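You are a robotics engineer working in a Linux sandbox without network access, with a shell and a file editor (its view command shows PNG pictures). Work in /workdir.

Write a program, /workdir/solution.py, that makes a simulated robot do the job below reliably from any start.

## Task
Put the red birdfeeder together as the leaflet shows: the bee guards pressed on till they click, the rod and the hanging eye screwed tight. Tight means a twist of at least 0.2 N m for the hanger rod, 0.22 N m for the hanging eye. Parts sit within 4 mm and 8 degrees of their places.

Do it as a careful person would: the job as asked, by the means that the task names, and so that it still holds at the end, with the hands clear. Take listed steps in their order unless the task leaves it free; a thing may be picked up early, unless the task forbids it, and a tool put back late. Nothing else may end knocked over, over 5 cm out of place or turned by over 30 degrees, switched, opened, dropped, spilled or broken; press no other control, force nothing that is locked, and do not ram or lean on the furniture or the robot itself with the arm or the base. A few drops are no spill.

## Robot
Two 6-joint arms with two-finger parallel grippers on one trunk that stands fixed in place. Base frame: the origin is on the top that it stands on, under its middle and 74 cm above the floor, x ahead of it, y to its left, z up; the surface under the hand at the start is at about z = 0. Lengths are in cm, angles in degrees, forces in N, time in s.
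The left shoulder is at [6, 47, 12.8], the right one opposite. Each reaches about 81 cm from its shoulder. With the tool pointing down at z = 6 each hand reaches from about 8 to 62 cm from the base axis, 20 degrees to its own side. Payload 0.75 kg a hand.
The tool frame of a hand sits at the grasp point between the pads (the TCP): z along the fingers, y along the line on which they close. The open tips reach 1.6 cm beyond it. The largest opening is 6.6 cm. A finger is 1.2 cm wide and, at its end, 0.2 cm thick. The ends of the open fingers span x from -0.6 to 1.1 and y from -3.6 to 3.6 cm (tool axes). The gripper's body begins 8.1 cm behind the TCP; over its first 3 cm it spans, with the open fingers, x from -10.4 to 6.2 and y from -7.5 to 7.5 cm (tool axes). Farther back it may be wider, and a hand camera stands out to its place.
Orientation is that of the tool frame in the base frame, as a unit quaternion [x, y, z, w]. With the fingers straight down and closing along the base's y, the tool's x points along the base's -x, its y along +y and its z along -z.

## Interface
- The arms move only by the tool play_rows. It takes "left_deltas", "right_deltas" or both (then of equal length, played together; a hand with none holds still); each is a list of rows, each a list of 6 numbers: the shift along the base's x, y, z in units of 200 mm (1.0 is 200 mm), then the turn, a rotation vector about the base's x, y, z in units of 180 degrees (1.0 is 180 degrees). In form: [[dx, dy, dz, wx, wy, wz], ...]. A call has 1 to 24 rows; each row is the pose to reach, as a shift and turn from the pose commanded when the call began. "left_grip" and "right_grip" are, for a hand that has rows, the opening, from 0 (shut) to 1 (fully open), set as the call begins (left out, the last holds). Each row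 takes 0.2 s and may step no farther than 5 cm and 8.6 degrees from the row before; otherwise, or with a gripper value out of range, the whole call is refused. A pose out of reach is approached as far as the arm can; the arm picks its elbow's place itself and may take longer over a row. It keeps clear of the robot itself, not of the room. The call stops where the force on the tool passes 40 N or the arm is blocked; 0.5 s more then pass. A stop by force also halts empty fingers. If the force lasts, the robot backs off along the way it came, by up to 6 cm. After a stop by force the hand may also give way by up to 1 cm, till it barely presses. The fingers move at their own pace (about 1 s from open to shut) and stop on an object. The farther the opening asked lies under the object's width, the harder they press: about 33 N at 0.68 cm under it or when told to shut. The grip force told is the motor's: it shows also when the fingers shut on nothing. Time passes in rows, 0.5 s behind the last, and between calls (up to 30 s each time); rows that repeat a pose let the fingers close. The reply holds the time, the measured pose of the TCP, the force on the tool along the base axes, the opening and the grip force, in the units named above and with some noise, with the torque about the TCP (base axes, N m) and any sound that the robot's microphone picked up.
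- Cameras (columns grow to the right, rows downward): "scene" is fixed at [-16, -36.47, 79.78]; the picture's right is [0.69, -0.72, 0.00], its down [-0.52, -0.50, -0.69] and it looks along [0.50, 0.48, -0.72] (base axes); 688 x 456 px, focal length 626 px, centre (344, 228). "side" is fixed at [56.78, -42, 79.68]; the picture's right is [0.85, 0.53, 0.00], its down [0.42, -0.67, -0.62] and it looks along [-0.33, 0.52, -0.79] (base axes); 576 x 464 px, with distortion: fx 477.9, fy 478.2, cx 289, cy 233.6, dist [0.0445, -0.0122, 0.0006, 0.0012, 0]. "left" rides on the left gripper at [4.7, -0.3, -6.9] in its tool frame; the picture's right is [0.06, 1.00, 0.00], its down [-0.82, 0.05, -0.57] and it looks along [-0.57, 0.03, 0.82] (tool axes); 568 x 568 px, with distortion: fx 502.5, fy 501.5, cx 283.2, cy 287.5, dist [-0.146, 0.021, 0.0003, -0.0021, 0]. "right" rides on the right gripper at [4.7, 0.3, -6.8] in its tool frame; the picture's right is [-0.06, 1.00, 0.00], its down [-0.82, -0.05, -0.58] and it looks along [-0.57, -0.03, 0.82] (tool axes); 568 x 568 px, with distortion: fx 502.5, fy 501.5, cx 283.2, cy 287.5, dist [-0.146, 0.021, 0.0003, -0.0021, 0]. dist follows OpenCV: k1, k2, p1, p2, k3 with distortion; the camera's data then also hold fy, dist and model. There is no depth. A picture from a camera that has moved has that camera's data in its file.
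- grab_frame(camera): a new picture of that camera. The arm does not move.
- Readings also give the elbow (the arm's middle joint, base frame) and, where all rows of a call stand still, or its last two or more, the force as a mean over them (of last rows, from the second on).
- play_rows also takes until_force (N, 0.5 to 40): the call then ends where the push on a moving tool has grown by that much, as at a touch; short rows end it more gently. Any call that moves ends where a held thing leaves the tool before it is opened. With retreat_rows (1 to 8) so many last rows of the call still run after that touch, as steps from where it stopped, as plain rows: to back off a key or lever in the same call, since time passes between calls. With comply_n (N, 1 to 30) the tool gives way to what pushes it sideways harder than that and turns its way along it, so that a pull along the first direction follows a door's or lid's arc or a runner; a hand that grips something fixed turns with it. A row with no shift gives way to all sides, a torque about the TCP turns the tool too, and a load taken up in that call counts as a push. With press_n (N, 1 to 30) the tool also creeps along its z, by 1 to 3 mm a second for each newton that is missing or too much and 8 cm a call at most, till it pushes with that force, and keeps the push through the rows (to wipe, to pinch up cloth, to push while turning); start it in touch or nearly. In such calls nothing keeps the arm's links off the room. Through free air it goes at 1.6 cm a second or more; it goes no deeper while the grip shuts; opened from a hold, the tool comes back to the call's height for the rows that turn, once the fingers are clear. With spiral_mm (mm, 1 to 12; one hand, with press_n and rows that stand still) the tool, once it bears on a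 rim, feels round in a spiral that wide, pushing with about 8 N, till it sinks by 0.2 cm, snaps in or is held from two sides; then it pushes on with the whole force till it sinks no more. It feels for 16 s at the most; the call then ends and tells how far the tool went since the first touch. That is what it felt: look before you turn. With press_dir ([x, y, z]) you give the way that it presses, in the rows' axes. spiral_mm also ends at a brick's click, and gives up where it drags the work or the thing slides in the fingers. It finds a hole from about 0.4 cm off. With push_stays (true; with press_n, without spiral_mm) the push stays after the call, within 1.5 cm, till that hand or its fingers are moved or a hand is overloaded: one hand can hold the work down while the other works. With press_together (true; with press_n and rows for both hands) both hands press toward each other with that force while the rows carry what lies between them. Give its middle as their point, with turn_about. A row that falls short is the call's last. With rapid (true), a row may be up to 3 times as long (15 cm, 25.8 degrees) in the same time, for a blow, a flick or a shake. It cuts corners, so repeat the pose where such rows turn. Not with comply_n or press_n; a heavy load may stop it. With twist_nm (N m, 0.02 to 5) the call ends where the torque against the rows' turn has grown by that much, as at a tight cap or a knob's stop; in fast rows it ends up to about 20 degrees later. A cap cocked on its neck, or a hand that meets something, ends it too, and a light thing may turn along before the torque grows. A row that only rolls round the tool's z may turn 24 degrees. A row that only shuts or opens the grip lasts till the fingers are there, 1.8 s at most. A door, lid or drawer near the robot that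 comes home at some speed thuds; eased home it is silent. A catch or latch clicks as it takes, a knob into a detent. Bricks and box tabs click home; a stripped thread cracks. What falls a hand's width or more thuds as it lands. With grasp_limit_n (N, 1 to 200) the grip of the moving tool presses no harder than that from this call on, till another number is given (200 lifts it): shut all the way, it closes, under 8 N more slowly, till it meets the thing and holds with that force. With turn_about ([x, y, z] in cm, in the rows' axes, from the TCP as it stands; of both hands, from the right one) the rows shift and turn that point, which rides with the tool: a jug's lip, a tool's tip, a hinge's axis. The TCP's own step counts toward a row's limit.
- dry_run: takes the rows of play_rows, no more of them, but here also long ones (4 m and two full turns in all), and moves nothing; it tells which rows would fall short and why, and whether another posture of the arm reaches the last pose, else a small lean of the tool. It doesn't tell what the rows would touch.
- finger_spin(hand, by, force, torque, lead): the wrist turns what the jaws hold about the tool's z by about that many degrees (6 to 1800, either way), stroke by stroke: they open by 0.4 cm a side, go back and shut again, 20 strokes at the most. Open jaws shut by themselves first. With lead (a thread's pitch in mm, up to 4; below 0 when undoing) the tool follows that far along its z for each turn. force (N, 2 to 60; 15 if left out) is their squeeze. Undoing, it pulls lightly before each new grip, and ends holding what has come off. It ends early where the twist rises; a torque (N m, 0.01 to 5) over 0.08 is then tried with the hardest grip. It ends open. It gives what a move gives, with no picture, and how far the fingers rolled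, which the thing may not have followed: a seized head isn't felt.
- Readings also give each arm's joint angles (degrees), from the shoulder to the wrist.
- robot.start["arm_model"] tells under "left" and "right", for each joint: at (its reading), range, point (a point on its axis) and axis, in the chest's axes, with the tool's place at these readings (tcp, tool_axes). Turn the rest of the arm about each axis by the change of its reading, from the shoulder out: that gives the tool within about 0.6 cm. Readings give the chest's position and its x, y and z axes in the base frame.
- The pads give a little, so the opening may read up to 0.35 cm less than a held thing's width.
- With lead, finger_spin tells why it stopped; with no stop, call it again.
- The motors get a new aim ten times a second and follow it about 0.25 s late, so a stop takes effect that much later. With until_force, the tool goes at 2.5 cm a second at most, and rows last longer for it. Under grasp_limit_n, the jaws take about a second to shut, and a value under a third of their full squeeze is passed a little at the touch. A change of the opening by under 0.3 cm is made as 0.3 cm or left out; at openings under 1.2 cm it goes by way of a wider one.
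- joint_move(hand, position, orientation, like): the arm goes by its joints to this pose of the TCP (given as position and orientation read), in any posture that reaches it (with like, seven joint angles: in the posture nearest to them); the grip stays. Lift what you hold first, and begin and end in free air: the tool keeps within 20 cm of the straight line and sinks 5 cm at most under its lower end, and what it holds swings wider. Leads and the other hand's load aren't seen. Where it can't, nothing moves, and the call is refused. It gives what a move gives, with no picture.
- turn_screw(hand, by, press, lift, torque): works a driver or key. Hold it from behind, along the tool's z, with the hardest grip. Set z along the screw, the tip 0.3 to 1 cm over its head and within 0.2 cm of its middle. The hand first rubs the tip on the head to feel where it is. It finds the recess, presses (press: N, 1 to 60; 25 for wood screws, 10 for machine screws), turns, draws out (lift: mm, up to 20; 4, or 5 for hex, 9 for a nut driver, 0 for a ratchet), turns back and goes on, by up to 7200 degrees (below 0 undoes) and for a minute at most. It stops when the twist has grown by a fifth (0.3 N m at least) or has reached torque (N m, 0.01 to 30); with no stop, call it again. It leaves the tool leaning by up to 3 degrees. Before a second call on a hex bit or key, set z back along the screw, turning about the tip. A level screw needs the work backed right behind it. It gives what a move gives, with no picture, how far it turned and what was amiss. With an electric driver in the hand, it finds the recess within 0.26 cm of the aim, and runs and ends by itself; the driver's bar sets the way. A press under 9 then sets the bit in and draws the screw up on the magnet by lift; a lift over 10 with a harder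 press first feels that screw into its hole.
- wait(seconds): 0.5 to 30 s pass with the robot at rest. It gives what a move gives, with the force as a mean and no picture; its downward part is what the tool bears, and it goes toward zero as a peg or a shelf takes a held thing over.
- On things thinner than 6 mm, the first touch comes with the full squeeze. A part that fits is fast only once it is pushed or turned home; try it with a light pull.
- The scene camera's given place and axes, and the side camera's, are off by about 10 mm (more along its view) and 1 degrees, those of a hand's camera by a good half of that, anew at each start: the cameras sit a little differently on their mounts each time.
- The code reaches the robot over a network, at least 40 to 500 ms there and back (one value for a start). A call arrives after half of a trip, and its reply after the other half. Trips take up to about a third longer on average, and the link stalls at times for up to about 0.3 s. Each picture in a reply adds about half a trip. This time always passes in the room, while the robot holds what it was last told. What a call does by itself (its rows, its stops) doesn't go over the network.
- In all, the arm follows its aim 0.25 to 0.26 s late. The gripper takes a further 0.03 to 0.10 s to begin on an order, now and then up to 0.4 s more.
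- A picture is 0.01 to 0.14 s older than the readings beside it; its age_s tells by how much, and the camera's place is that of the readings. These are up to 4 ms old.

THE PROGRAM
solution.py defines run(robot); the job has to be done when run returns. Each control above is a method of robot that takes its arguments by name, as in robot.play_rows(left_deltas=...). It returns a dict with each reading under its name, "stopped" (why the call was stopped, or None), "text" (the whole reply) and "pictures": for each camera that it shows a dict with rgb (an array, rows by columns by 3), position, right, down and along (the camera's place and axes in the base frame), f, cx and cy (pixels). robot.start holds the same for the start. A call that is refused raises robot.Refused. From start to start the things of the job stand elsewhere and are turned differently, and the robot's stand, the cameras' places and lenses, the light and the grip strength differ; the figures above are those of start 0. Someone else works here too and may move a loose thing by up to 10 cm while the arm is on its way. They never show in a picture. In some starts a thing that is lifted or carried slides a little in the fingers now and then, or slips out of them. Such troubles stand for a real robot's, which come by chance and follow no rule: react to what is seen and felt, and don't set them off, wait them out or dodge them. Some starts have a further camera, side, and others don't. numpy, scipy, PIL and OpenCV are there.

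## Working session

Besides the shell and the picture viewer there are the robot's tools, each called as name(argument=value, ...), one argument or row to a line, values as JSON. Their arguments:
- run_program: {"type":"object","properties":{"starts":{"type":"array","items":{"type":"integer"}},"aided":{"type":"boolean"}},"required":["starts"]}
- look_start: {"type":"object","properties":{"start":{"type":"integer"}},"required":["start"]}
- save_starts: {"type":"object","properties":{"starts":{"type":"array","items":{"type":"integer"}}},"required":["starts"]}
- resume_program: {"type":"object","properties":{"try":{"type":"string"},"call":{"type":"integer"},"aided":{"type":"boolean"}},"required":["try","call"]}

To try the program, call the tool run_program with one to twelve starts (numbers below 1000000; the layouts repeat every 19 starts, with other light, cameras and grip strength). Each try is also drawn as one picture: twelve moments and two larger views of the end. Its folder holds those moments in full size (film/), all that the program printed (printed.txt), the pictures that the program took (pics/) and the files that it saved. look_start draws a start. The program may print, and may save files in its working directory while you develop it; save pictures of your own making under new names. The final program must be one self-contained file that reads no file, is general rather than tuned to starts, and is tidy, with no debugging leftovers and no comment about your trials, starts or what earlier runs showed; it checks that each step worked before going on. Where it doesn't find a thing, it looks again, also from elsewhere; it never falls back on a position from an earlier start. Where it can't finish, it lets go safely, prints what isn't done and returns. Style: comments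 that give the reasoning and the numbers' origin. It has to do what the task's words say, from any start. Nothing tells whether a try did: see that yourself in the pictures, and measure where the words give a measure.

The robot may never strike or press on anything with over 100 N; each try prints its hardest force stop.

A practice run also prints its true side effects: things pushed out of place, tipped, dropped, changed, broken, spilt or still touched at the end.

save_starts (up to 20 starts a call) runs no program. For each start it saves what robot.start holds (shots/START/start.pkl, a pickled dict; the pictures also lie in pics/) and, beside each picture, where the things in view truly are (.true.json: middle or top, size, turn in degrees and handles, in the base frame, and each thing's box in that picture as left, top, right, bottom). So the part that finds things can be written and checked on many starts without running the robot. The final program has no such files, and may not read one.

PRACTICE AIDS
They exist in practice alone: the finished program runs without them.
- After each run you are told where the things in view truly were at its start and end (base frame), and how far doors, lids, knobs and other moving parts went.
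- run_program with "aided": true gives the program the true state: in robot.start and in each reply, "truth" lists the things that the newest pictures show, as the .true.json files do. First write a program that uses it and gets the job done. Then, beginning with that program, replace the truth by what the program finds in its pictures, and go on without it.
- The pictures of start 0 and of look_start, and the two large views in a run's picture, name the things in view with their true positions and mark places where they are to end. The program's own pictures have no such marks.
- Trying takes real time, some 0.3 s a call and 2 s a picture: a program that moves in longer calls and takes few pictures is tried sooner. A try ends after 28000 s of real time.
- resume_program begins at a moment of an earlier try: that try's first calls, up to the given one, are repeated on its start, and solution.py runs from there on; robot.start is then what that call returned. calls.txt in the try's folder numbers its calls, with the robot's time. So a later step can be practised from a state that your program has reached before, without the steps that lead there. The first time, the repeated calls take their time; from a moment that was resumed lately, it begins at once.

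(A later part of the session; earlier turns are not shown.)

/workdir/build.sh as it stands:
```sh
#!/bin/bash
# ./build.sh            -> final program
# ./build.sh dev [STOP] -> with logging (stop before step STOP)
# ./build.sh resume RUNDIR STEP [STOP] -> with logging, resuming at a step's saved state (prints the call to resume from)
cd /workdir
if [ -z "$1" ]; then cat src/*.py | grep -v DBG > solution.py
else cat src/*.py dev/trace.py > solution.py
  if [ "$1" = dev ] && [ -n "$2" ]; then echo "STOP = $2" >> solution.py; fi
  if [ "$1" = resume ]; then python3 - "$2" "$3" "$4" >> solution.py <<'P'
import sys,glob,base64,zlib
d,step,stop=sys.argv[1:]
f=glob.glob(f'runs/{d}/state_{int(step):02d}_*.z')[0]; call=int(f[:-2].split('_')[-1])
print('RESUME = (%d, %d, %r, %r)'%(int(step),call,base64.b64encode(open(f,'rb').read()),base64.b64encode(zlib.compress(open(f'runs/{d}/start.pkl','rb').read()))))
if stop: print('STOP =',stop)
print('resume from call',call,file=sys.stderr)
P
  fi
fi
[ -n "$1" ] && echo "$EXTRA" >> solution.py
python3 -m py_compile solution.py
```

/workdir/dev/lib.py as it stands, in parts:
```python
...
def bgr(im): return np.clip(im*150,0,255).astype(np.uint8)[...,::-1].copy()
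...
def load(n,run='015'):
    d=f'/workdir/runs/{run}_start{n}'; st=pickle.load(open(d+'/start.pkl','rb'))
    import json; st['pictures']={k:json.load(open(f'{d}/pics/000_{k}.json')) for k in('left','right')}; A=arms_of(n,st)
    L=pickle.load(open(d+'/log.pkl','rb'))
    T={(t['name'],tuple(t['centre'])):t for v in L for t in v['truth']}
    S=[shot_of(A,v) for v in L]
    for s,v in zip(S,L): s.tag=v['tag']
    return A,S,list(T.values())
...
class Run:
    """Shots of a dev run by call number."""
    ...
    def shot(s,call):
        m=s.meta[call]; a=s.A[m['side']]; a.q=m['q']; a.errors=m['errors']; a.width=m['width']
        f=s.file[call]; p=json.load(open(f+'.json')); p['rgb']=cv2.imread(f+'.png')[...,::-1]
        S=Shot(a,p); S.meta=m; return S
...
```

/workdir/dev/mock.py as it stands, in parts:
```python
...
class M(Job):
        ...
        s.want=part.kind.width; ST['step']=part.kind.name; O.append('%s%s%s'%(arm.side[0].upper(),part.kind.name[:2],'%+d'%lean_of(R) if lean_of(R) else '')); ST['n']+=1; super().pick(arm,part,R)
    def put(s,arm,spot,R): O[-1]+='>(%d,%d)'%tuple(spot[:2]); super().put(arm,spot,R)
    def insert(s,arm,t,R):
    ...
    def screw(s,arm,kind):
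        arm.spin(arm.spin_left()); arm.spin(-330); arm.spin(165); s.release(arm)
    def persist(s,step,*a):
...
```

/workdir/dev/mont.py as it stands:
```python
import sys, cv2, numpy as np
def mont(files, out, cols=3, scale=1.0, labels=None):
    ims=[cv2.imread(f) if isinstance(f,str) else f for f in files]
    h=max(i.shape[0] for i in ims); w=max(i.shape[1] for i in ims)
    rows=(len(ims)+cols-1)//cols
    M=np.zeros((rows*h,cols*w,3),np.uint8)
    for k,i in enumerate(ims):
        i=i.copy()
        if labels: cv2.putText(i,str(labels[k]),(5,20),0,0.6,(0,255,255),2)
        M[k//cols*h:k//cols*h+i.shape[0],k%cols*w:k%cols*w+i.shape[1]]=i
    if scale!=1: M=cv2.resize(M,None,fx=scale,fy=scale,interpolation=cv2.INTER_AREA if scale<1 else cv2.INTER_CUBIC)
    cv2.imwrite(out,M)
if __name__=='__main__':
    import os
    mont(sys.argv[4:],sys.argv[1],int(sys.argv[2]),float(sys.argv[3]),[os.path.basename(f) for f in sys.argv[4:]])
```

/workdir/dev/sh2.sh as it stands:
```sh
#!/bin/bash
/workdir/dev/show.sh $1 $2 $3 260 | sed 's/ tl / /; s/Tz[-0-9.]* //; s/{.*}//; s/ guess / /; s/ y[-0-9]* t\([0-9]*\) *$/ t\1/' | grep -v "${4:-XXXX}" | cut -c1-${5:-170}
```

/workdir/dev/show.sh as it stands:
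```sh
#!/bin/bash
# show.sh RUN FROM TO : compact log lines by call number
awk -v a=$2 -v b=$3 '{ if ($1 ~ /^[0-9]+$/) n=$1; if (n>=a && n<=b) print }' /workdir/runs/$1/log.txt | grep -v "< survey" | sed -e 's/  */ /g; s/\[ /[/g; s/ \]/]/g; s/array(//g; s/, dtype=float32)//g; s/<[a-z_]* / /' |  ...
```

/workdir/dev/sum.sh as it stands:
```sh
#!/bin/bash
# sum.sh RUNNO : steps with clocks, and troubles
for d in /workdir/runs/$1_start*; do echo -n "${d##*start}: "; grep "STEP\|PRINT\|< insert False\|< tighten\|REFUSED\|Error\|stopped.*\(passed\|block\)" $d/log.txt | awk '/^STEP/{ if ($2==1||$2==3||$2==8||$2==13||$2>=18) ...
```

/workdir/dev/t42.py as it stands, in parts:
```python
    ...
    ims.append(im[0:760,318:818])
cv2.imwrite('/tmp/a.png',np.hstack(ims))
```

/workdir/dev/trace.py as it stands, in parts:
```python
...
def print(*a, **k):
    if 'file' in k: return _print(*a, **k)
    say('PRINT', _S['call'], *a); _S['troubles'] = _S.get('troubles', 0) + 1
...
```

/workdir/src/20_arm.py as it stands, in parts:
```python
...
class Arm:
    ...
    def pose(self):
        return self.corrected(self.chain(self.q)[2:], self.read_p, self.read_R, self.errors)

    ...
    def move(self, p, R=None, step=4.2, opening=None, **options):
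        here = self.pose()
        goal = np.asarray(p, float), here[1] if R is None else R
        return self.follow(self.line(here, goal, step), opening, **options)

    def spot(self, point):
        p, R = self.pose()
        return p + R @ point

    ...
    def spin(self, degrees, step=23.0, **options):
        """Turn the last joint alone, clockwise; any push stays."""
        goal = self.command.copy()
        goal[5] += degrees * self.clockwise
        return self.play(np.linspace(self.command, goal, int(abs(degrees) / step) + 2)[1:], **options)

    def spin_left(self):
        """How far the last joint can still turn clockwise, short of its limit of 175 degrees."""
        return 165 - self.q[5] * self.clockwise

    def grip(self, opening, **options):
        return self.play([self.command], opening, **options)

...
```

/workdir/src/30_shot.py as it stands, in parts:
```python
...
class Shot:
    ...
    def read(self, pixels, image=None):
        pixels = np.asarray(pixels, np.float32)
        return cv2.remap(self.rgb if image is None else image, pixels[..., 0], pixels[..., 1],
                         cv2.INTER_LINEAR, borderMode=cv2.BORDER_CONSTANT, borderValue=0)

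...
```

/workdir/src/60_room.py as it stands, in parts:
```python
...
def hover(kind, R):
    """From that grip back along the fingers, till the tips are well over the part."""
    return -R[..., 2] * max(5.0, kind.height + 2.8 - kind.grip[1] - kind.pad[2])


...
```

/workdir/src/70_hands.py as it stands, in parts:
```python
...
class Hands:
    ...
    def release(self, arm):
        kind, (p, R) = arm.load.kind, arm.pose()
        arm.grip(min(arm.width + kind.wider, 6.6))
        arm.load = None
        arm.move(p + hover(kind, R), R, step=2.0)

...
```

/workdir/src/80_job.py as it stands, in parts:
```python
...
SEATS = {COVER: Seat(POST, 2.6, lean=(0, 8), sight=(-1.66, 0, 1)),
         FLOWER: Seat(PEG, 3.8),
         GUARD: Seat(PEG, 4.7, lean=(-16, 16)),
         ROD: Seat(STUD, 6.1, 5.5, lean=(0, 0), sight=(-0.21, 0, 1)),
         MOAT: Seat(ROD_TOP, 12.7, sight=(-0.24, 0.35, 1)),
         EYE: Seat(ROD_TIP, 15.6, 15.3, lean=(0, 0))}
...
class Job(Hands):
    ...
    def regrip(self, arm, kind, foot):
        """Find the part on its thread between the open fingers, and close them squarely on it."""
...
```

```bash
cd /workdir/dev && python3 - <<'E'
s=open('mock.py').read()
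s=s.replace("def put(s,arm,spot,R): O[-1]+='>(%d,%d)'%tuple(spot[:2]); super().put(arm,spot,R)","def put(s,arm,spot,R,**k): O[-1]+='>(%d,%d)'%tuple(spot[:2]); super().put(arm,spot,R,**k)")
s=s.replace("arm.spin(arm.spin_left()); arm.spin(-330); arm.spin(165); s.release(arm)","arm.load=None; s.want=kind.width; arm.grip(kind.opening); s.regrip(arm,kind,SEATS[kind].home); arm.spin(arm.spin_left()); arm.spin(-330); arm.spin(165); arm.grip(kind.opening); arm.move(arm.pose()[0] + hover(kind, arm.pose()[1]))")
open('mock.py','w').write(s)
E
export OMP_NUM_THREADS=1; (python3 mock.py 0 1 2 3 4 5 6 7 8 > /tmp/m1 2>&1 &  python3 mock.py 9 10 11 12 13 14 15 16 17 18 > /tmp/m2 2>&1; wait); cat /tmp/m1 /tmp/m2 | sed 's/ [LR]\(fl\|be\)[-+0-9]*\b\([^>]\)/\2/g; s/ [LR]\(fl\|be\)[-+0-9]*\b\([^>]\)/\2/g' | cut -c1-230
```

```text
0 17 (0.6, 'birdfeeder leaflet', 'flower') (6.8, 'bee guard') q5 31 1974 17s Lco Lfl Rfl>(28,0) Lbe Rbe>(28,0) Lro Lmo Ley-32>(38,6) Ley
1 19 (3.4, 'juicing bowl', 'flower') (1.1, 'bee guard') q5 20 2077 9s Rdi>(38,-10) Lco>(18,12) Rco+8 Rfl Rbe Lro>(22,0) Rro Lmo>(26,0) Rmo Rey-32>(50,-28) Rey
2 17 (1.7, 'birdfeeder leaflet', 'eye') (4.1, 'flower') q5 41 1891 11s Lco Lfl Lbe Rbe>(22,-2) Lro Lmo Ley>(40,32) Ley-32>(40,32) Ley
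3 17 (4.3, 'juicing bowl', 'bee guard') (1.4, 'flower') q5 2 2015 7s Rdi>(33,-6) Lco+8 Rfl Rbe Lro>(20,0) Rro Lmo+24 Rey-32>(18,-6) Rey
4 17 (1.5, 'birdfeeder leaflet', 'moat') (2.3, 'flower') q5 19 1916 12s Lco Rfl+16 Rbe+16 Rbe>(18,-2) Lro Lmo Ley+8>(46,10) Ley-32>(44,14) Ley
5 16 (-0.2, 'juicing bowl', 'eye') (3.8, 'bee guard') q5 28 1879 10s Lco Lfl Lbe Rbe>(28,0) Lro Lmo Rey-32>(26,0) Ley
6 17 (1.0, 'foam sieve', 'flower') (2.1, 'bee guard') q5 24 2129 7s Ldi+8>(35,7) Lco Rfl+24 Rbe+16 Lro Lmo Rey+24>(20,-10) Rey-32>(16,-4) Ley
7 15 (3.1, 'juicing bowl', 'bee guard') (3.2, 'flower') q5 28 1823 4s Lco Lfl+24 Rbe+16 Lro Lmo Rey-32>(18,-4) Ley
8 20 (0.3, 'juicing bowl', 'flower') (0.7, 'bee guard') q5 25 2257 31s Lco Lfl Rbe>(28,0) Rbe>(28,0) Rbe>(28,0)24>(12,-4) Lro Lmo Ley>(46,14) Ley-32>(46,14) Ley
9 15 (1.3, 'birdfeeder leaflet', 'flower') (1.5, 'eye') q5 30 1917 5s Lco Lfl Rbe+16 Lro Lmo Rey-32>(12,-4) Ley
10 16 (1.1, 'birdfeeder leaflet', 'rod') (1.6, 'flower') q5 27 1991 7s Lco Lfl Rbe+16 Lro Lmo Rey>(18,-10) Rey-32>(14,-4) Ley
11 16 (3.6, 'juicing bowl', 'bee guard') (3.8, 'bee guard') q5 17 1824 4s Ldi>(32,5) Lco Rfl+16 Rbe+16 Lro Lmo Rey-32>(18,-4) Ley
12 15 (1.1, 'birdfeeder leaflet', 'flower') (1.0, 'bee guard') q5 23 1956 6s Lco Lfl Rbe-16 Lro Lmo Rey-32>(22,-2) Ley
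13 16 (15.0, 'blue square cover', 'bee guard') (1.5, 'eye') q5 32 1824 8s Rdi>(26,2) Lco Rfl Rbe Lro Lmo+8 Rey-32>(12,-6) Ley
14 17 (3.9, 'foam sieve', 'bee guard') (4.2, 'flower') q5 25 1917 19s Lco Lfl Lbe Rbe>(22,-2) Rbe>(28,0) Lro Lmo Rey-32>(34,2) Ley
15 15 (3.8, 'foam sieve', 'bee guard') (4.0, 'flower') q5 28 1801 5s Lco Lfl Rbe+16 Lro Lmo Rey-32>(42,10) Ley
16 18 (9.0, 'red round cover', 'moat') (1.5, 'bee guard') q5 27 1985 17s Ldi>(32,5) Lco Lfl+8 Rbe+16 Rbe>(12,-4) Lro Lmo Rey>(16,-12) Rey-32>(18,-4) Ley
17 17 (2.6, 'foam sieve', 'flower') (4.4, 'bee guard') q5 27 1994 23s Lco Lfl Lbe8>(32,2) Rbe>(28,0) Lro Lmo Ley-32>(42,8) Ley
18 16 (5.1, 'foam sieve', 'bee guard') (1.5, 'flower') q5 33 1969 16s Lco Lfl Lbe Rbe>(16,-4) Lro Lmo Rey-32>(42,10) Ley
```

```bash
cd /workdir; EXTRA="LIMIT=1700; TROUBLES=14" ./build.sh dev
```

```text
(no output)
```

run_program(
  starts=[31,32,33,34,35,36,37,38,39,40],
  aided=true,
)

```text
start 31: the program ran to its end; ended at 889 s after 631 calls; force stops 1, the hardest at 40 N; side effects: none; picture: runs/020_start31/film.png
truly, at the start (base frame, cm): nectar dish middle [34.6, 7.0, 3.4], turned -93.0 degrees; feeder cover middle [21.1, 29.9, 1.5], turned 160.0 degrees; feeder flower middle [19.9, 12.0, 0.7], turned 164.0 degrees; feeder flower middle [17.9, -3.1, 0.7], turned 158.0 degrees; feeder flower middle [32.9, -29.3, 0.7], turned -173.0 degrees; feeder flower middle [30.9, -13.3, 0.7], turned -44.0 degrees; feeder flower middle [55.0, -25.3, 0.7], turned -122.0 degrees; ant moat middle [37.7, 40.2, 1.3], turned -38.0 degrees; bee guard middle [10.8, -4.0, 0.9], turned -62.0 degrees; bee guard middle [43.7, -8.2, 0.9], turned 72.0 degrees; bee guard middle [25.9, -20.2, 0.9], turned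 172.0 degrees; bee guard middle [20.4, -18.4, 0.9], turned 61.0 degrees; bee guard middle [25.9, -8.2, 0.9], turned -98.0 degrees; hanger rod middle [45.6, 26.1, 5.5], turned 108.0 degrees; hanging eye middle [41.3, -22.4, 1.2], turned 170.0 degrees; birdfeeder leaflet middle [61.6, 1.6, 13.3], turned -91.0 degrees
truly, at the end (base frame, cm): nectar dish middle [34.0, 7.6, 3.4], turned 63.0 degrees; feeder cover middle [33.9, 7.5, 4.1], turned -59.0 degrees; feeder flower middle [35.0, 2.6, 4.4], turned -16.0 degrees; feeder flower middle [29.6, 5.0, 4.5], turned -18.0 degrees; feeder flower middle [35.9, 12.0, 4.5], turned 10.0 degrees; feeder flower middle [38.8, 7.0, 4.4], turned 106.0 degrees; feeder flower middle [30.2, 10.8, 4.5], turned 31.0 degrees; ant moat middle [34.0, 7.6, 14.0], turned -115.0 degrees; bee guard middle [35.0, 2.6, 5.5], turned 142.0 degrees; bee guard middle [30.2, 10.8, 5.5], turned -12.0 degrees; bee guard middle [35.9, 12.1, 5.5], turned -32.0 degrees; bee guard middle [38.9, 7.0, 5.5], turned -140.0 degrees; bee guard middle [29.6, 4.9, 5.5], turned 88.0 degrees; hanger rod middle [34.0, 7.6, 11.0], turned -133.0 degrees; hanging eye middle [34.0, 7.5, 17.9], turned 118.0 degrees; red round cover middle [34.0, 47.5, 1.9], turned -90.0 degrees

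start 32: the program ran to its end; ended at 954 s after 713 calls; force stops 0; side effects: none; picture: runs/020_start32/film.png
truly, at the start (base frame, cm): nectar dish middle [28.7, -1.3, 3.4], turned -5.0 degrees; feeder cover middle [30.3, 22.8, 1.5], turned 103.0 degrees; feeder flower middle [10.2, -26.8, 0.7], turned 92.0 degrees; feeder flower middle [33.3, -18.2, 0.7], turned 66.0 degrees; feeder flower middle [49.2, -23.8, 0.7], turned -89.0 degrees; feeder flower middle [36.2, -28.2, 0.7], turned -30.0 degrees; feeder flower middle [13.0, -19.9, 0.7], turned -147.0 degrees; ant moat middle [45.0, 1.2, 1.3], turned -68.0 degrees; bee guard middle [30.3, -36.7, 0.9], turned 19.0 degrees; bee guard middle [25.7, -17.7, 0.9], turned 49.0 degrees; bee guard middle [42.1, -16.3, 0.9], turned -77.0 degrees; bee guard middle [50.4, -5.7, 0.9], turned -113.0 degrees; bee guard middle [27.3, -29.3, 0.9], turned 75.0 degrees; hanger rod middle [44.7, 14.9, 5.5], turned 104.0 degrees; hanging eye middle [7.0, -9.5, 1.2], turned 38.0 degrees; foam sieve middle [24.0, -48.0, 1.4], turned -90.0 degrees
truly, at the end (base frame, cm): nectar dish middle [26.9, 0.2, 3.4], turned 17.0 degrees; feeder cover middle [27.0, 0.2, 4.1], turned 91.0 degrees; feeder flower middle [28.4, 5.0, 4.5], turned 178.0 degrees; feeder flower middle [28.6, -4.4, 4.4], turned 101.0 degrees; feeder flower middle [22.9, 3.0, 4.5], turned -82.0 degrees; feeder flower middle [23.0, -2.8, 4.4], turned 21.0 degrees; feeder flower middle [31.9, 0.4, 4.4], turned -168.0 degrees; ant moat middle [27.0, 0.2, 14.0], turned -74.0 degrees; bee guard middle [23.0, -2.8, 5.5], turned 68.0 degrees; bee guard middle [28.4, 5.0, 5.5], turned 52.0 degrees; bee guard middle [22.9, 3.1, 5.5],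 turned -53.0 degrees; bee guard middle [32.0, 0.3, 5.5], turned -94.0 degrees; bee guard middle [28.6, -4.5, 5.5], turned 85.0 degrees; hanger rod middle [26.9, 0.2, 11.0], turned 79.0 degrees; hanging eye middle [26.9, 0.2, 17.9], turned -39.0 degrees; purple arched cover middle [34.0, 46.4, 1.9], turned -140.0 degrees

start 33: the program ran to its end; ended at 787 s after 611 calls; force stops 0; side effects: none; picture: runs/020_start33/film.png
truly, at the start (base frame, cm): nectar dish middle [35.5, 16.4, 3.4], turned -89.0 degrees; feeder cover middle [26.9, 40.7, 1.5], turned 35.0 degrees; feeder flower middle [12.0, -14.2, 0.7], turned -130.0 degrees; feeder flower middle [27.8, -6.4, 0.7], turned -84.0 degrees; feeder flower middle [16.9, 6.1, 0.7], turned 86.0 degrees; feeder flower middle [17.3, 23.0, 0.7], turned 4.0 degrees; feeder flower middle [20.1, -7.8, 0.7], turned -113.0 degrees; ant moat middle [49.7, 52.0, 1.3], turned -100.0 degrees; bee guard middle [35.3, -2.8, 0.9], turned 5.0 degrees; bee guard middle [27.6, -19.7, 0.9], turned -57.0 degrees; bee guard middle [31.9, -15.5, 0.9], turned 54.0 degrees; bee guard middle [33.3, 3.0, 0.9], turned 56.0 degrees; bee guard middle [50.4, 24.7, 0.9], turned -125.0 degrees; hanger rod middle [46.9, 35.0, 5.5], turned 122.0 degrees; hanging eye middle [44.3, -4.5, 1.2], turned -34.0 degrees; foam sieve middle [24.0, -28.0, 1.4], turned -90.0 degrees
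truly, at the end (base frame, cm): nectar dish middle [34.0, 15.5, 3.4], turned -127.0 degrees; feeder cover middle [34.0, 15.5, 4.1], turned -33.0 degrees; feeder flower middle [33.7, 20.4, 4.4], turned -123.0 degrees; feeder flower middle [37.1, 11.6, 4.5], turned -93.0 degrees; feeder flower middle [31.3, 11.3, 4.5], turned 73.0 degrees; feeder flower middle [29.2, 16.8, 4.4], turned -5.0 degrees; feeder flower middle [38.6, 17.2, 4.5], turned -122.0 degrees; ant moat middle [34.0, 15.4, 14.0], turned -73.0 degrees; bee guard middle [33.7, 20.5, 5.5], turned -18.0 degrees; bee guard middle [38.7, 17.3, 5.5], turned -36.0 degrees; bee guard middle [31.2, 11.3, 5.5], turned 47.0 degrees; bee guard middle [37.1, 11.6, 5.5], turned 30.0 degrees; bee guard middle [29.2, 16.8, 5.5], turned -122.0 degrees; hanger rod middle [34.0, 15.5, 11.0], turned 54.0 degrees; hanging eye middle [34.0, 15.5, 17.9], turned 110.0 degrees; juicer base middle [34.0, -58.0, 7.6], turned -90.0 degrees

start 34: the program ran to its end; ended at 774 s after 623 calls; force stops 0; side effects: none; picture: runs/020_start34/film.png
truly, at the start (base frame, cm): nectar dish middle [25.9, 9.6, 3.4], turned -106.0 degrees; feeder cover middle [23.5, 33.0, 1.5], turned 10.0 degrees; feeder flower middle [13.8, -7.4, 0.7], turned -90.0 degrees; feeder flower middle [20.0, -17.1, 0.7], turned 130.0 degrees; feeder flower middle [52.3, -19.1, 0.7], turned 88.0 degrees; feeder flower middle [47.5, -2.7, 0.7], turned -28.0 degrees; feeder flower middle [45.5, 9.2, 0.7], turned 63.0 degrees; ant moat middle [37.8, 32.9, 1.3], turned 94.0 degrees; bee guard middle [36.4, -5.6, 0.9], turned -27.0 degrees; bee guard middle [42.3, 25.8, 0.9], turned -142.0 degrees; bee guard middle [27.7, -27.0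, 0.9], turned 88.0 degrees; bee guard middle [14.3, -27.0, 0.9], turned 129.0 degrees; bee guard middle [43.5, -22.7, 0.9], turned 40.0 degrees; hanger rod middle [48.1, 23.9, 5.5], turned 78.0 degrees; hanging eye middle [32.2, -15.9, 1.2], turned -123.0 degrees; foam sieve middle [24.0, -38.0, 1.4], turned -90.0 degrees
truly, at the end (base frame, cm): nectar dish middle [25.8, 10.2, 3.4], turned -176.0 degrees; feeder cover middle [25.8, 10.2, 4.1], turned -71.0 degrees; feeder flower middle [30.6, 8.7, 4.5], turned -146.0 degrees; feeder flower middle [22.9, 14.2, 4.4], turned 77.0 degrees; feeder flower middle [21.1, 8.6, 4.5], turned 66.0 degrees; feeder flower middle [25.8, 5.2, 4.5], turned -80.0 degrees; feeder flower middle [28.8, 14.3, 4.4], turned -21.0 degrees; ant moat middle [25.8, 10.1, 14.0], turned 50.0 degrees; bee guard middle [28.7, 14.3, 5.5], turned -107.0 degrees; bee guard middle [30.6, 8.7, 5.5], turned 121.0 degrees; bee guard middle [22.8, 14.2, 5.5], turned 48.0 degrees; bee guard middle [25.9, 5.2, 5.5], turned 91.0 degrees; bee guard middle [21.1, 8.6, 5.5], turned 3.0 degrees; hanger rod middle [25.8, 10.2, 11.0], turned -36.0 degrees; hanging eye middle [25.8, 10.2, 17.9], turned 93.0 degrees; red round cover middle [34.0, 47.5, 1.9], turned -90.0 degrees

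start 35: the program ran to its end; ended at 909 s after 661 calls; force stops 0; side effects: none; picture: runs/020_start35/film.png
truly, at the start (base frame, cm): nectar dish middle [36.4, 1.0, 3.4], turned -75.0 degrees; feeder cover middle [16.4, 30.8, 1.5], turned 18.0 degrees; feeder flower middle [17.9, -2.4, 0.7], turned 42.0 degrees; feeder flower middle [12.2, -10.6, 0.7], turned -39.0 degrees; feeder flower middle [37.6, -18.4, 0.7], turned 178.0 degrees; feeder flower middle [18.2, -18.6, 0.7], turned -9.0 degrees; feeder flower middle [15.7, -32.2, 0.7], turned -75.0 degrees; ant moat middle [31.9, 27.9, 1.3], turned -172.0 degrees; bee guard middle [21.4, -24.8, 0.9], turned -172.0 degrees; bee guard middle [9.1, -20.6, 0.9], turned 124.0 degrees; bee guard middle [47.4, -24.3, 0.9], turned -123.0 degrees; bee guard middle [44.8, -17.6, 0.9], turned 12.0 degrees; bee guard middle [34.0, -30.3, 0.9], turned 7.0 degrees; hanger rod middle [47.0, 17.2, 5.5], turned 51.0 degrees; hanging eye middle [31.9, -17.0, 1.2], turned -167.0 degrees; red round cover middle [34.0, 47.5, 1.9], turned -90.0 degrees
truly, at the end (base frame, cm): nectar dish middle [32.2, 5.0, 3.4], turned 158.0 degrees; feeder cover middle [32.3, 5.0, 4.1], turned -107.0 degrees; feeder flower middle [35.2, 1.0, 4.5], turned -68.0 degrees; feeder flower middle [37.0, 6.5, 4.4], turned -131.0 degrees; feeder flower middle [27.6, 6.4, 4.5], turned 86.0 degrees; feeder flower middle [29.4, 0.9, 4.5], turned -151.0 degrees; feeder flower middle [32.3, 9.9, 4.4], turned 115.0 degrees; ant moat middle [32.3, 5.0, 14.0], turned 93.0 degrees; bee guard middle [37.0, 6.5, 5.5], turned 76.0 degrees; bee guard middle [29.4, 0.9, 5.5], turned -33.0 degrees; bee guard middle [32.2, 10.0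, 5.5], turned 139.0 degrees; bee guard middle [35.3, 0.9, 5.5], turned -101.0 degrees; bee guard middle [27.5, 6.5, 5.5], turned -105.0 degrees; hanger rod middle [32.2, 5.0, 11.0], turned -116.0 degrees; hanging eye middle [32.2, 4.9, 17.9], turned 54.0 degrees; red round cover middle [34.0, 47.5, 1.9], turned -90.0 degrees

start 36: the program ran to its end; ended at 998 s after 700 calls; force stops 0; side effects: none; picture: runs/020_start36/film.png
truly, at the start (base frame, cm): nectar dish middle [28.8, 17.2, 3.4], turned -88.0 degrees; feeder cover middle [30.7, 43.5, 1.5], turned 13.0 degrees; feeder flower middle [18.7, -4.8, 0.7], turned -30.0 degrees; feeder flower middle [29.8, -20.2, 0.7], turned 110.0 degrees; feeder flower middle [32.4, -3.7, 0.7], turned -28.0 degrees; feeder flower middle [22.9, -11.9, 0.7], turned 117.0 degrees; feeder flower middle [41.9, -17.4, 0.7], turned 7.0 degrees; ant moat middle [45.2, 46.8, 1.3], turned -103.0 degrees; bee guard middle [12.4, -14.6, 0.9], turned -41.0 degrees; bee guard middle [34.3, 2.0, 0.9], turned 88.0 degrees; bee guard middle [50.0, 20.6, 0.9], turned 106.0 degrees; bee guard middle [48.4, -5.9, 0.9], turned -16.0 degrees; bee guard middle [40.3, -9.6, 0.9], turned -149.0 degrees; hanger rod middle [44.3, 38.2, 5.5], turned 122.0 degrees; hanging eye middle [44.8, 0.5, 1.2], turned 150.0 degrees; foam sieve middle [24.0, -28.0, 1.4], turned -90.0 degrees
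truly, at the end (base frame, cm): nectar dish middle [26.5, 18.5, 3.4], turned 143.0 degrees; feeder cover middle [26.5, 18.5, 4.1], turned -149.0 degrees; feeder flower middle [31.1, 16.6, 4.4], turned -131.0 degrees; feeder flower middle [21.7, 17.3, 4.5], turned 41.0 degrees; feeder flower middle [29.7, 22.2, 4.4], turned -127.0 degrees; feeder flower middle [26.2, 13.6, 4.5], turned 15.0 degrees; feeder flower middle [24.0, 22.7, 4.4], turned -92.0 degrees; ant moat middle [26.5, 18.5, 14.0], turned -171.0 degrees; bee guard middle [21.7, 17.3, 5.5], turned -134.0 degrees; bee guard middle [26.1, 13.5, 5.5], turned -29.0 degrees; bee guard middle [29.8, 22.3, 5.5], turned -7.0 degrees; bee guard middle [31.1, 16.6, 5.5], turned -62.0 degrees; bee guard middle [23.9, 22.8, 5.5], turned -90.0 degrees; hanger rod middle [26.5, 18.5, 11.0], turned -69.0 degrees; hanging eye middle [26.5, 18.5, 17.9], turned -84.0 degrees; juicer base middle [34.0, -58.0, 7.6], turned -90.0 degrees

start 37: the program ran to its end; ended at 999 s after 647 calls; force stops 0; side effects: none; picture: runs/020_start37/film.png
truly, at the start (base frame, cm): nectar dish middle [21.1, 15.8, 3.4], turned 10.0 degrees; feeder cover middle [29.7, 39.1, 1.5], turned -116.0 degrees; feeder flower middle [44.5, -18.4, 0.7], turned 174.0 degrees; feeder flower middle [32.5, -2.7, 0.7], turned -29.0 degrees; feeder flower middle [8.2, -8.7, 0.7], turned -104.0 degrees; feeder flower middle [12.0, 0.5, 0.7], turned 108.0 degrees; feeder flower middle [34.9, -9.3, 0.7], turned -27.0 degrees; ant moat middle [57.9, 45.3, 1.3], turned -63.0 degrees; bee guard middle [45.3, -12.7, 0.9], turned 82.0 degrees; bee guard middle [51.6, -10.1, 0.9], turned -97.0 degrees; bee guard middle [21.9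, -15.2, 0.9], turned 6.0 degrees; bee guard middle [23.8, -2.7, 0.9], turned -51.0 degrees; bee guard middle [38.5, 10.9, 0.9], turned 115.0 degrees; hanger rod middle [45.8, 22.7, 5.5], turned 57.0 degrees; hanging eye middle [44.7, 0.5, 1.2], turned -85.0 degrees; foam sieve middle [24.0, -28.0, 1.4], turned -90.0 degrees
truly, at the end (base frame, cm): nectar dish middle [19.9, 17.5, 3.4], turned -50.0 degrees; feeder cover middle [20.0, 17.5, 4.1], turned 140.0 degrees; feeder flower middle [15.2, 16.3, 4.4], turned 159.0 degrees; feeder flower middle [23.2, 21.3, 4.5], turned -89.0 degrees; feeder flower middle [17.4, 21.7, 4.5], turned -119.0 degrees; feeder flower middle [24.6, 15.6, 4.5], turned 61.0 degrees; feeder flower middle [19.6, 12.5, 4.4], turned -86.0 degrees; ant moat middle [20.0, 17.4, 14.0], turned -136.0 degrees; bee guard middle [15.1, 16.3, 5.5], turned 52.0 degrees; bee guard middle [24.6, 15.6, 5.5], turned -153.0 degrees; bee guard middle [17.4, 21.8, 5.5], turned -37.0 degrees; bee guard middle [19.6, 12.5, 5.5], turned -96.0 degrees; bee guard middle [23.2, 21.3, 5.5], turned 43.0 degrees; hanger rod middle [19.9, 17.5, 11.0], turned -46.0 degrees; hanging eye middle [19.9, 17.5, 17.9], turned 92.0 degrees; juicer base middle [34.0, -58.0, 7.6], turned -90.0 degrees

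start 38: the program ran to its end; ended at 1232 s after 700 calls; force stops 0; side effects: none; picture: runs/020_start38/film.png
truly, at the start (base frame, cm): nectar dish middle [28.1, 19.8, 3.4], turned -5.0 degrees; feeder cover middle [35.0, 43.7, 1.5], turned 90.0 degrees; feeder flower middle [19.9, 4.1, 0.7], turned -107.0 degrees; feeder flower middle [53.5, -11.8, 0.7], turned -121.0 degrees; feeder flower middle [40.1, -12.5, 0.7], turned -47.0 degrees; feeder flower middle [46.6, -3.1, 0.7], turned -19.0 degrees; feeder flower middle [38.8, -5.3, 0.7], turned -101.0 degrees; ant moat middle [51.4, 45.4, 1.3], turned 118.0 degrees; bee guard middle [31.4, 5.7, 0.9], turned -106.0 degrees; bee guard middle [18.1, -3.0, 0.9], turned -1.0 degrees; bee guard middle [26.8, -13.6, 0.9], turned -170.0 degrees; bee guard middle [42.7, -19.5, 0.9], turned 169.0 degrees; bee guard middle [32.5, -10.8, 0.9], turned -152.0 degrees; hanger rod middle [46.8, 28.6, 5.5], turned 54.0 degrees; hanging eye middle [39.7, 3.8, 1.2], turned 116.0 degrees; foam sieve middle [24.0, -28.0, 1.4], turned -90.0 degrees
truly, at the end (base frame, cm): nectar dish middle [27.9, 20.8, 3.4], turned -10.0 degrees; feeder cover middle [27.9, 20.8, 4.1], turned 36.0 degrees; feeder flower middle [24.7, 20.1, 4.5], turned 103.0 degrees; feeder flower middle [25.0, 16.6, 4.5], turned -43.0 degrees; feeder flower middle [30.9, 16.8, 4.5], turned -44.0 degrees; feeder flower middle [28.4, 23.8, 5.2], turned -2.0 degrees; feeder flower middle [32.7, 22.4, 4.5], turned -110.0 degrees; ant moat middle [51.4, 45.4, 1.3], turned 118.0 degrees; bee guard middle [31.4, 5.7, 0.9], turned -106.0 degrees; bee guard middle [18.1, -3.0, 0.9], turned -1.0 degrees; bee guard middle [26.8,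 -13.6, 0.9], turned -170.0 degrees; bee guard middle [42.7, -19.5, 0.9], turned 169.0 degrees; bee guard middle [32.5, -10.8, 0.9], turned -152.0 degrees; hanger rod middle [46.8, 28.6, 5.5], turned 54.0 degrees; hanging eye middle [48.5, 7.9, 1.2], turned 116.0 degrees; juicer base middle [34.0, -58.0, 7.6], turned -90.0 degrees

start 39: the program ran to its end; ended at 875 s after 680 calls; force stops 0; side effects: none; picture: runs/020_start39/film.png
truly, at the start (base frame, cm): nectar dish middle [41.0, -7.7, 3.4], turned -95.0 degrees; feeder cover middle [22.6, 21.8, 1.5], turned 22.0 degrees; feeder flower middle [30.1, -27.3, 0.7], turned 89.0 degrees; feeder flower middle [42.0, -37.2, 0.7], turned -94.0 degrees; feeder flower middle [29.1, -35.6, 0.7], turned 16.0 degrees; feeder flower middle [26.4, -4.3, 0.7], turned -27.0 degrees; feeder flower middle [20.6, 0.4, 0.7], turned 0.0 degrees; ant moat middle [46.5, 21.0, 1.3], turned -180.0 degrees; bee guard middle [21.7, -35.8, 0.9], turned -17.0 degrees; bee guard middle [5.8, -8.5, 0.9], turned -159.0 degrees; bee guard middle [21.7, -28.2, 0.9], turned -124.0 degrees; bee guard middle [46.0, -31.8, 0.9], turned -87.0 degrees; bee guard middle [39.5, -29.4, 0.9], turned 79.0 degrees; hanger rod middle [34.4, 7.5, 5.5], turned 72.0 degrees; hanging eye middle [51.2, -27.9, 1.2], turned -84.0 degrees; blue square cover middle [42.5, 46.5, 1.9], turned -65.0 degrees
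truly, at the end (base frame, cm): nectar dish middle [36.8, -9.9, 3.4], turned -153.0 degrees; feeder cover middle [36.8, -9.9, 4.1], turned -82.0 degrees; feeder flower middle [40.3, -6.4, 4.5], turned 15.0 degrees; feeder flower middle [34.6, -5.5, 4.4], turned -107.0 degrees; feeder flower middle [41.2, -12.1, 4.5], turned -40.0 degrees; feeder flower middle [31.9, -10.6, 4.5], turned -21.0 degrees; feeder flower middle [36.0, -14.8, 4.5], turned -82.0 degrees; ant moat middle [36.8, -9.9, 14.0], turned 44.0 degrees; bee guard middle [41.2, -12.2, 5.5], turned -73.0 degrees; bee guard middle [31.8, -10.6, 5.5], turned -141.0 degrees; bee guard middle [40.4, -6.4, 5.5], turned 165.0 degrees; bee guard middle [34.6, -5.4, 5.5], turned -1.0 degrees; bee guard middle [35.9, -14.8, 5.5], turned 35.0 degrees; hanger rod middle [36.8, -9.9, 11.0], turned -42.0 degrees; hanging eye middle [36.9, -9.9, 17.9], turned 167.0 degrees; purple arched cover middle [34.0, 46.4, 1.9], turned -140.0 degrees

start 40: the program ran to its end; ended at 885 s after 618 calls; force stops 0; side effects: none; picture: runs/020_start40/film.png
truly, at the start (base frame, cm): nectar dish middle [33.9, 16.2, 3.4], turned -91.0 degrees; feeder cover middle [26.8, 39.5, 1.5], turned 95.0 degrees; feeder flower middle [12.1, 11.0, 0.7], turned -159.0 degrees; feeder flower middle [25.2, -10.2, 0.7], turned -69.0 degrees; feeder flower middle [21.0, 1.3, 0.7], turned -84.0 degrees; feeder flower middle [16.6, -10.1, 0.7], turned 29.0 degrees; feeder flower middle [52.3, -2.3, 0.7], turned -8.0 degrees; ant moat middle [39.5, 50.4, 1.3], turned 84.0 degrees; bee guard middle [29.2, -22.4, 0.9], turned -17.0 degrees; bee guard middle [15.7, 5.5, 0.9], turned 27.0 degrees; bee guard middle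 [20.2, 14.9, 0.9], turned -82.0 degrees; bee guard middle [31.9, -4.8, 0.9], turned 33.0 degrees; bee guard middle [50.9, 4.2, 0.9], turned -161.0 degrees; hanger rod middle [50.5, 30.4, 5.5], turned 114.0 degrees; hanging eye middle [49.3, 21.4, 1.2], turned -89.0 degrees; foam sieve middle [24.0, -28.0, 1.4], turned -90.0 degrees
truly, at the end (base frame, cm): nectar dish middle [32.5, 15.6, 3.4], turned -124.0 degrees; feeder cover middle [32.5, 15.6, 4.1], turned 32.0 degrees; feeder flower middle [27.9, 17.5, 4.4], turned -178.0 degrees; feeder flower middle [35.1, 11.4, 4.5], turned -74.0 degrees; feeder flower middle [37.3, 16.9, 4.5], turned -90.0 degrees; feeder flower middle [32.8, 20.6, 4.5], turned 25.0 degrees; feeder flower middle [29.4, 11.8, 4.5], turned -25.0 degrees; ant moat middle [32.5, 15.7, 14.0], turned 10.0 degrees; bee guard middle [29.3, 11.8, 5.5], turned -10.0 degrees; bee guard middle [37.4, 16.9, 5.5], turned 24.0 degrees; bee guard middle [27.9, 17.5, 5.5], turned -160.0 degrees; bee guard middle [32.9, 20.6, 5.5], turned 12.0 degrees; bee guard middle [35.2, 11.4, 5.5], turned 169.0 degrees; hanger rod middle [32.5, 15.6, 11.0], turned 87.0 degrees; hanging eye middle [32.5, 15.7, 17.9], turned -85.0 degrees; juicer base middle [34.0, -58.0, 7.6], turned -90.0 degrees
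```

```bash
cd /workdir; cp -r src src_020; dev/sum.sh 020 1100; grep -c "wiggle" runs/020_*/log.txt | tr '\n' ' ' | sed 's/runs.020_start//g; s/.log.txt//g'
```

```text
31: [1@37][3@65][8@184][13@301] {  352 496 l push<press_guard [30.06  5.55  7.92] tl [-0.1  0.3] y-60 F [-0.5 -0.4  1.2] Tz0.00 w0.02   heard: snap stops so far: 1, the hardest at 40 N stopped in row 5 (left hand): the force on the tool passed its limit at 40 N (the readings are from after the stop); the commanded pose is now the measured one}[18@368] tF tT[19@464][20@488] {499 the eye didn't come along.} {532 the eye has moved in the fingers.} tF tT {630 The feeder is put together.}[21@630]

32: [1@37][3@79] {83 the flower isn't where it was.}[8@212][13@318][18@392] miss {415 the rod has moved in the fingers.} miss miss tT[19@556][20@585] tT {712 The feeder is put together.}[21@712]

33: [1@37][3@64][8@174][13@316][18@379] tT[19@489][20@508] tT {610 The feeder is put together.}[21@610]

34: [1@37][3@65] miss[8@205][13@320][18@381] tF tT[19@489][20@510] tT {622 The feeder is put together.}[21@622]

35: [1@47][3@86] {141 the peg isn't where it was.}[8@223] {278 the bee guard has moved in the fingers.}[13@351][18@410] tF tT[19@531][20@554] tT {660 The feeder is put together.}[21@660]

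36: [1@37][3@64][8@200] {214 the bee guard has moved in the fingers.} {239 the bee guard has moved in the fingers.} {253 the bee guard isn't where it was.}[13@384][18@441] tF tT[19@555][20@580] tT {699 The feeder is put together.}[21@699]

37: [1@37][3@61][8@176] {180 the bee guard isn't where it was.}[13@331][18@388] tF tT[19@505][20@529] tT {646 The feeder is put together.}[21@646]

38: [1@37][3@60] {185 the flower isn't on its peg.} {258 no flower is to be seen.} {331 no flower is to be seen.} {404 no flower is to be seen.} {477 no flower is to be seen.} {550 no flower is to be seen.} {623 no flower is to be seen.} {696 no flower is to be seen.} {696 Not done: flower 5, bee guard 1, bee guard 2, bee guard 3, bee guard 4, bee guard 5, pressing bee guard 1, pressing bee guard 2, pressing bee guard 3, pressing bee guard 4, pressing bee guard 5, the rod, the moat, the eye}[8@696]

39: [1@37][3@99][8@212] {256 the bee guard isn't where it was.}[13@329][18@391] tT[19@515][20@556] tT {679 The feeder is put together.}[21@679]

40: [1@37][3@63][8@176][13@306][18@358] {373 the rod has moved in the fingers.} tT[19@471][20@492] tT {617 The feeder is put together.}[21@617]

31:2 32:6 33:1 34:1 35:0 36:1 37:0 38:0 39:1 40:1 
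```

```bash
cd /workdir; grep "^STEP\|< inspect\|< insert\|> insert" runs/020_start38/log.txt | head -32 | cut -c1-200; dev/sh2.sh 020_start38 160 186 " aim " 175 | grep -v "^ MEAS.*regard"
```

```text
STEP 0 g call 0 clock 0
STEP 1 place_dish call 37 clock 68.8
< inspect (None, '')
STEP 2 fit_cover call 40 clock 89.5
> insert 51 left [28.1  19.88  6.85] lean0
< insert True
< inspect (array([0, 0, 0, 0, 0]), [('pegs', array([-0.  , -0.  , -0.  ,  0.03, -0.01], dtype=float32), array([0., 0., 0., 0., 0.], dtype=float32), array([0.36, 0.32, 0.19, 0.22, 0.26], dtype=float32)
STEP 3 fit_on_peg call 60 clock 117.8
> insert 75 right [25.8  15.45  5.4 ] lean-24
< insert True
< inspect (array([0, 0, 0, 1, 0]), [('pegs', array([ 0.  , -0.01, -0.  ,  0.63, -0.  ], dtype=float32), array([0., 0., 0., 0., 0.], dtype=float32), array([0.34, 0.29, 0.23, 0.26, 0.31], dtype=float32)
STEP 4 fit_on_peg call 86 clock 163.8
> insert 97 left [27.3  24.67  5.4 ] lean24
< insert True
< inspect (array([0, 1, 0, 1, 0]), [('pegs', array([-0.  ,  0.68, -0.  ,  0.64, -0.01], dtype=float32), array([0., 0., 0., 0., 0.], dtype=float32), array([0.34, 0.3 , 0.23, 0.29, 0.33], dtype=float32)
STEP 5 fit_on_peg call 105 clock 190.9
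> insert 119 left [32.35 22.15  5.4 ] lean16
< insert True
< inspect (array([1, 1, 0, 1, 0]), [('pegs', array([ 0.69,  0.66,  0.  ,  0.59, -0.01], dtype=float32), array([0., 0., 0., 0., 0.], dtype=float32), array([0.25, 0.18, 0.15, 0.25, 0.32], dtype=float32)
STEP 6 fit_on_peg call 127 clock 219.8
> insert 139 left [22.71 20.39  5.4 ] lean0
< insert True
< inspect (array([1, 1, 1, 1, 0]), [('pegs', array([ 0.69,  0.66,  0.56,  0.6 , -0.  ], dtype=float32), array([0., 0., 0., 0., 0.], dtype=float32), array([0.31, 0.24, 0.14, 0.23, 0.27], dtype=float32)
STEP 7 fit_on_peg call 147 clock 245.9
> insert 175 left [31.15 16.46  5.4 ] lean0
< insert True
< inspect (array([1, 0, 0, 1, 1]), [('pegs', array([ 0.67, -0.01, -0.03,  0.45,  0.68], dtype=float32), array([0., 0., 0., 0., 0.], dtype=float32), array([0.34, 0.3 , 0.22, 0.31, 0.33], dtype=float32)
< inspect (array([1, 0, 0, 1, 1]), [('pegs', array([ 0.66, -0.  , -0.01,  0.28,  0.67], dtype=float32), array([0., 0., 0., 0., 0.], dtype=float32), array([0.27, 0.28, 0.2 , 0.35, 0.35], dtype=float32)
< inspect (array([1, 0, 0, 1, 1]), [('pegs', array([ 0.66, -0.  , -0.  ,  0.46,  0.64], dtype=float32), array([0., 0., 0., 0., 0.], dtype=float32), array([0.24, 0.3 , 0.21, 0.35, 0.32], dtype=float32)
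< inspect (array([1, 0, 0, 1, 1]), [('pegs', array([ 0.67,  0.  , -0.02,  0.56,  0.68], dtype=float32), array([0., 0., 0., 0., 0.], dtype=float32), array([0.28, 0.27, 0.18, 0.32, 0.31], dtype=float32)
< inspect (array([1, 0, 0, 1, 1]), [('pegs', array([ 0.67, -0.  , -0.02,  0.53,  0.65], dtype=float32), array([0., 0., 0., 0., 0.], dtype=float32), array([0.29, 0.26, 0.2 , 0.33, 0.34], dtype=float32)
< inspect (array([1, 0, 0, 1, 1]), [('pegs', array([ 0.65, -0.  , -0.01,  0.54,  0.65], dtype=float32), array([0., 0., 0., 0., 0.], dtype=float32), array([0.24, 0.29, 0.24, 0.37, 0.35], dtype=float32)
 160 272 r sink [28.05 0.49 2.92] [0.7 1.1] y60 F [-1.8 -4. 0.1] w3.33 foot [28. 0.4 0.95] T[27.8 0.4 1.] t1
 161 274 r sink [28.06 0.38 1.93] [0.3 0.1] y60 F [-1.8 -4.7 2.5] w3.33 foot [27.99 0.26 -0.05] T[27.8 0.3 0.] t1
 162 275 r grip [27.99 0.39 1.78] [0.2 0.1] y60 F [-1. -1.1 0.6] w5.52 foot [27.92 0.27 -0.19] T[27.8 0.3 0.] t0
 163 276 r release [27.88 0.21 6.3] [-0.1 -0.6] y60 F [0. 0.4 -1.6] w5.52 
> pick 163 left flower[27.99 0.26 0.] lean0
 164 280 r travel [35.64 -44.8 25.44] [-9.1 -0.6] y5 F [-2.7 -0.4 -2.9] w6.60 
 165 284 l travel [27.69 0.15 6.58] [-0.1 0.7] y-60 F [-1.9 4.5 0.3] w6.60 
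 MEAS 167 pick flower [27.99 0.26 0.] -> [-0.09 0.14] hole:0.67,0.91 probe:1.11 T[27.8 0.3 0.] t0
 168 286 l approach [28.18 0.02 3.07] [0.3 -0.6] y-60 F [-0.5 -0.6 1.1] w5.49 
 169 288 l sink [28.07 0.17 2.3] [-0.1 -0.2] y-60 F [-1.9 2.4 0.2] w5.49 
 170 289 l sink [28.14 0.19 2.08] [-0.1 -0.1] y-60 F [-0.8 2.1 -0.1] w5.49 
 171 290 l grip [28.15 0.38 1.85] [-0.3 0.4] y-60 F [-1.9 4. 0.7] w3.27 
 MEAS 172 pick flower held [27.91 0.4 -0.] -> [0.15 0.09] held:0.77 T[28. 0.4 0.] t0
 173 292 l lift [28.2 0.22 3.71] [-0.2 0.3] y-60 F [0.3 -1.6 -1.2] w3.27 foot [28.12 0.39 1.87] T[28.1 0.2 1.9] t0
> sight 173 left [31.18 16.47 -0.] lean0
 174 295 l travel [32.82 15.43 10.05] [0.2 -0.3] y-45 F [1.4 -1.3 0.5] w3.27 foot [32.71 15.56 8.21] T[32.7 15.4 8.1] t1
 MEAS 175 sight flower held [32.72 15.57 8.16] -> [0.02 -0.01] held:0.60 T[32.7 15.4 8.1] t1
 MEAS 175 sight peg [31.18 16.47 -0.] -> [-0.03 -0.] hole:0.52,0.92 probe:1000.00 T[27.6 19.8 0.] t0
> insert 175 left [31.15 16.46 5.4] lean0
 176 296 l approach [31.24 16.1 8.72] [1.2 -1.] y-45 F [2.1 -1.9 -1.] w3.27 foot [31.17 16.2 6.87] T[31.1 16.1 6.8] t2
 177 297 l sink [31.13 16.19 7.81] [0.6 -0.4] y-45 F [1. 0.4 1.9] w3.27 foot [31.04 16.32 5.97] T[31. 16.2 5.9] t1
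 180 301 l sink [31.28 16.42 6.41] [0.1 1.3] y-46 F [0.8 -0.1 1.9] w3.27 foot [31.17 16.6 4.57] T[31.1 16.4 4.5] t1
 181 302 l sink [31.16 16.51 5.68] [-0.5 2.1] y-46 F [-0.5 0.6 5.3] w3.27 foot [31.03 16.71 3.84] T[31. 16.5 3.8] t2
 insert True
 182 303 l grip [31.21 16.68 5.46] [-0.8 2.6] y-45 F [-0.6 1.1 2.2] w5.46 foot [31.08 16.9 3.63] T[30.8 16.2 3.8] t0
 183 305 l release [31.13 16.22 10.7] [-0.8 2.1] y-45 F [-0.5 -1.3 -2.6] w5.46 
> inspect 183 left
 184 307 l travel [28.53 19.39 18.79] [-16.1 16.4] y-45 F [-3.2 2.6 -1.9] w6.57 
 MEAS 185 inspect stud [27.58 19.94 -0.] -> [0.4 0.97] body:0.77 probe:3.33 T[27.9 20.8 0.] t0
 inspect ([1, 0, 0, 1, 1]), [('pegs', [0.67, -0.01, -0.03, 0.45, 0.68], [0., 0., 0., 0., 0.], [0.34, 0.3 , 0.22, 0.31, 0.33])])
PRINT 185 Trouble: the flower isn't on its peg.
> recover 185
 186 308 l grip [28.54 19.38 18.8] [-16.2 16.3] y-45 F [-1.7 2.5 -1.] w6.57 
```

```bash
cd /workdir/dev; cat > t45.py <<'E'
from lib import *
r=Run(sys.argv[1]); ims=[]
for c in map(int,sys.argv[2:]):
    ims.append(cv2.resize(bgr(r.shot(c).rgb),None,fx=0.7,fy=0.7,interpolation=cv2.INTER_AREA)); cv2.putText(ims[-1],str(c),(5,20),0,0.6,(255,255,0),2)
while len(ims)%4 and len(ims)>4: ims.append(ims[0]*0)
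cv2.imwrite('/tmp/a.png',np.vstack([np.hstack(ims[k:k+4]) for k in range(0,len(ims),4)]))
E
python3 t45.py 020_start38 147 175 185; cd ..;  dev/sh2.sh 020_start38 147 160 " aim " 175 | grep -v "^ MEAS.*regard"; python3 - <<'E'
import pickle
for m in pickle.load(open('/workdir/runs/020_start38/shots.pkl','rb')):
    if m['call'] in (147,175,185): print(m['call'],[(t['name'][-6:],t['centre'],t['tilt']) for t in m['truth'] if 'feeder' in t['name'] or 'dish' in t['name']])
E
```

```text
 148 256 l travel [36.04 44.47 25.19] [-9.6 0.7] y-5 F [-0.5 -0.1 -0.8] w6.60 
 149 259 r travel [40.06 -12.02 6.67] [-0.6 -0.4] y45 F [-3.3 -3.4 -0.6] w6.60 
 MEAS 151 pick flower [40.23 -12.43 0.] -> [0.02 -0.07] hole:0.60,0.96 probe:1.11 T[40.1 -12.5 0.] t0
 152 262 r approach [40.7 -12.4 3.25] [0.9 0.8] y45 F [0. 1.2 0.6] w5.49 
 153 263 r sink [40.59 -12.57 2.3] [0.3 0.4] y45 F [-0.9 0. 1.4] w5.49 
 155 265 r sink [40.54 -12.3 2.09] [0.1 1.] y45 F [0.6 0.8 0.9] w5.49 
 156 266 r grip [40.37 -12.48 1.98] [-0.3 0.6] y45 F [-3.1 -2.2 0.2] w3.33 
 MEAS 157 pick flower held [40.25 -12.49 0.] -> [0. 0.03] held:0.77 T[40.1 -12.6 0.] t0
 158 268 r lift [40.41 -12.35 3.89] [-0.4 0.6] y45 F [0.1 0.3 -1.8] w3.33 foot [40.29 -12.43 1.91] T[40.2 -12.5 1.9] t0
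> put 158 right [28. 0. 0.] lean0
 159 271 r travel [28.1 0.64 4.46] [1.2 2.5] y60 F [-2.1 -5.6 0.4] w3.33 foot [28.07 0.61 2.48] T[27.9 0.6 2.4] t3
 160 272 r sink [28.05 0.49 2.92] [0.7 1.1] y60 F [-1.8 -4. 0.1] w3.33 foot [28. 0.4 0.95] T[27.8 0.4 1.] t1
147 [('r dish', [27.6, 19.8, 3.4], 0), (' cover', [27.5, 19.8, 4.1], 0), ('flower', [22.5, 20.6, 4.5], 0), ('flower', [25.3, 15.4, 4.5], 0), ('flower', [40.1, -12.5, 0.7], 0), ('flower', [26.6, 24.8, 4.5], 0), ('flower', [31.8, 22.2, 4.5], 0)]
175 [('r dish', [27.6, 19.8, 3.4], 0), (' cover', [27.5, 19.8, 4.1], 0), ('flower', [22.5, 20.6, 4.5], 0), ('flower', [25.3, 15.4, 4.5], 0), ('flower', [32.7, 15.4, 8.8], 1), ('flower', [26.6, 24.8, 4.5], 0), ('flower', [31.8, 22.2, 4.5], 0)]
185 [('r dish', [27.9, 20.8, 3.4], 0), (' cover', [27.9, 20.8, 4.1], 0), ('flower', [24.7, 20.1, 4.5], 0), ('flower', [25.0, 16.6, 4.5], 0), ('flower', [30.9, 16.8, 4.5], 0), ('flower', [28.4, 23.8, 5.2], 49), ('flower', [32.7, 22.4, 4.5], 0)]
```

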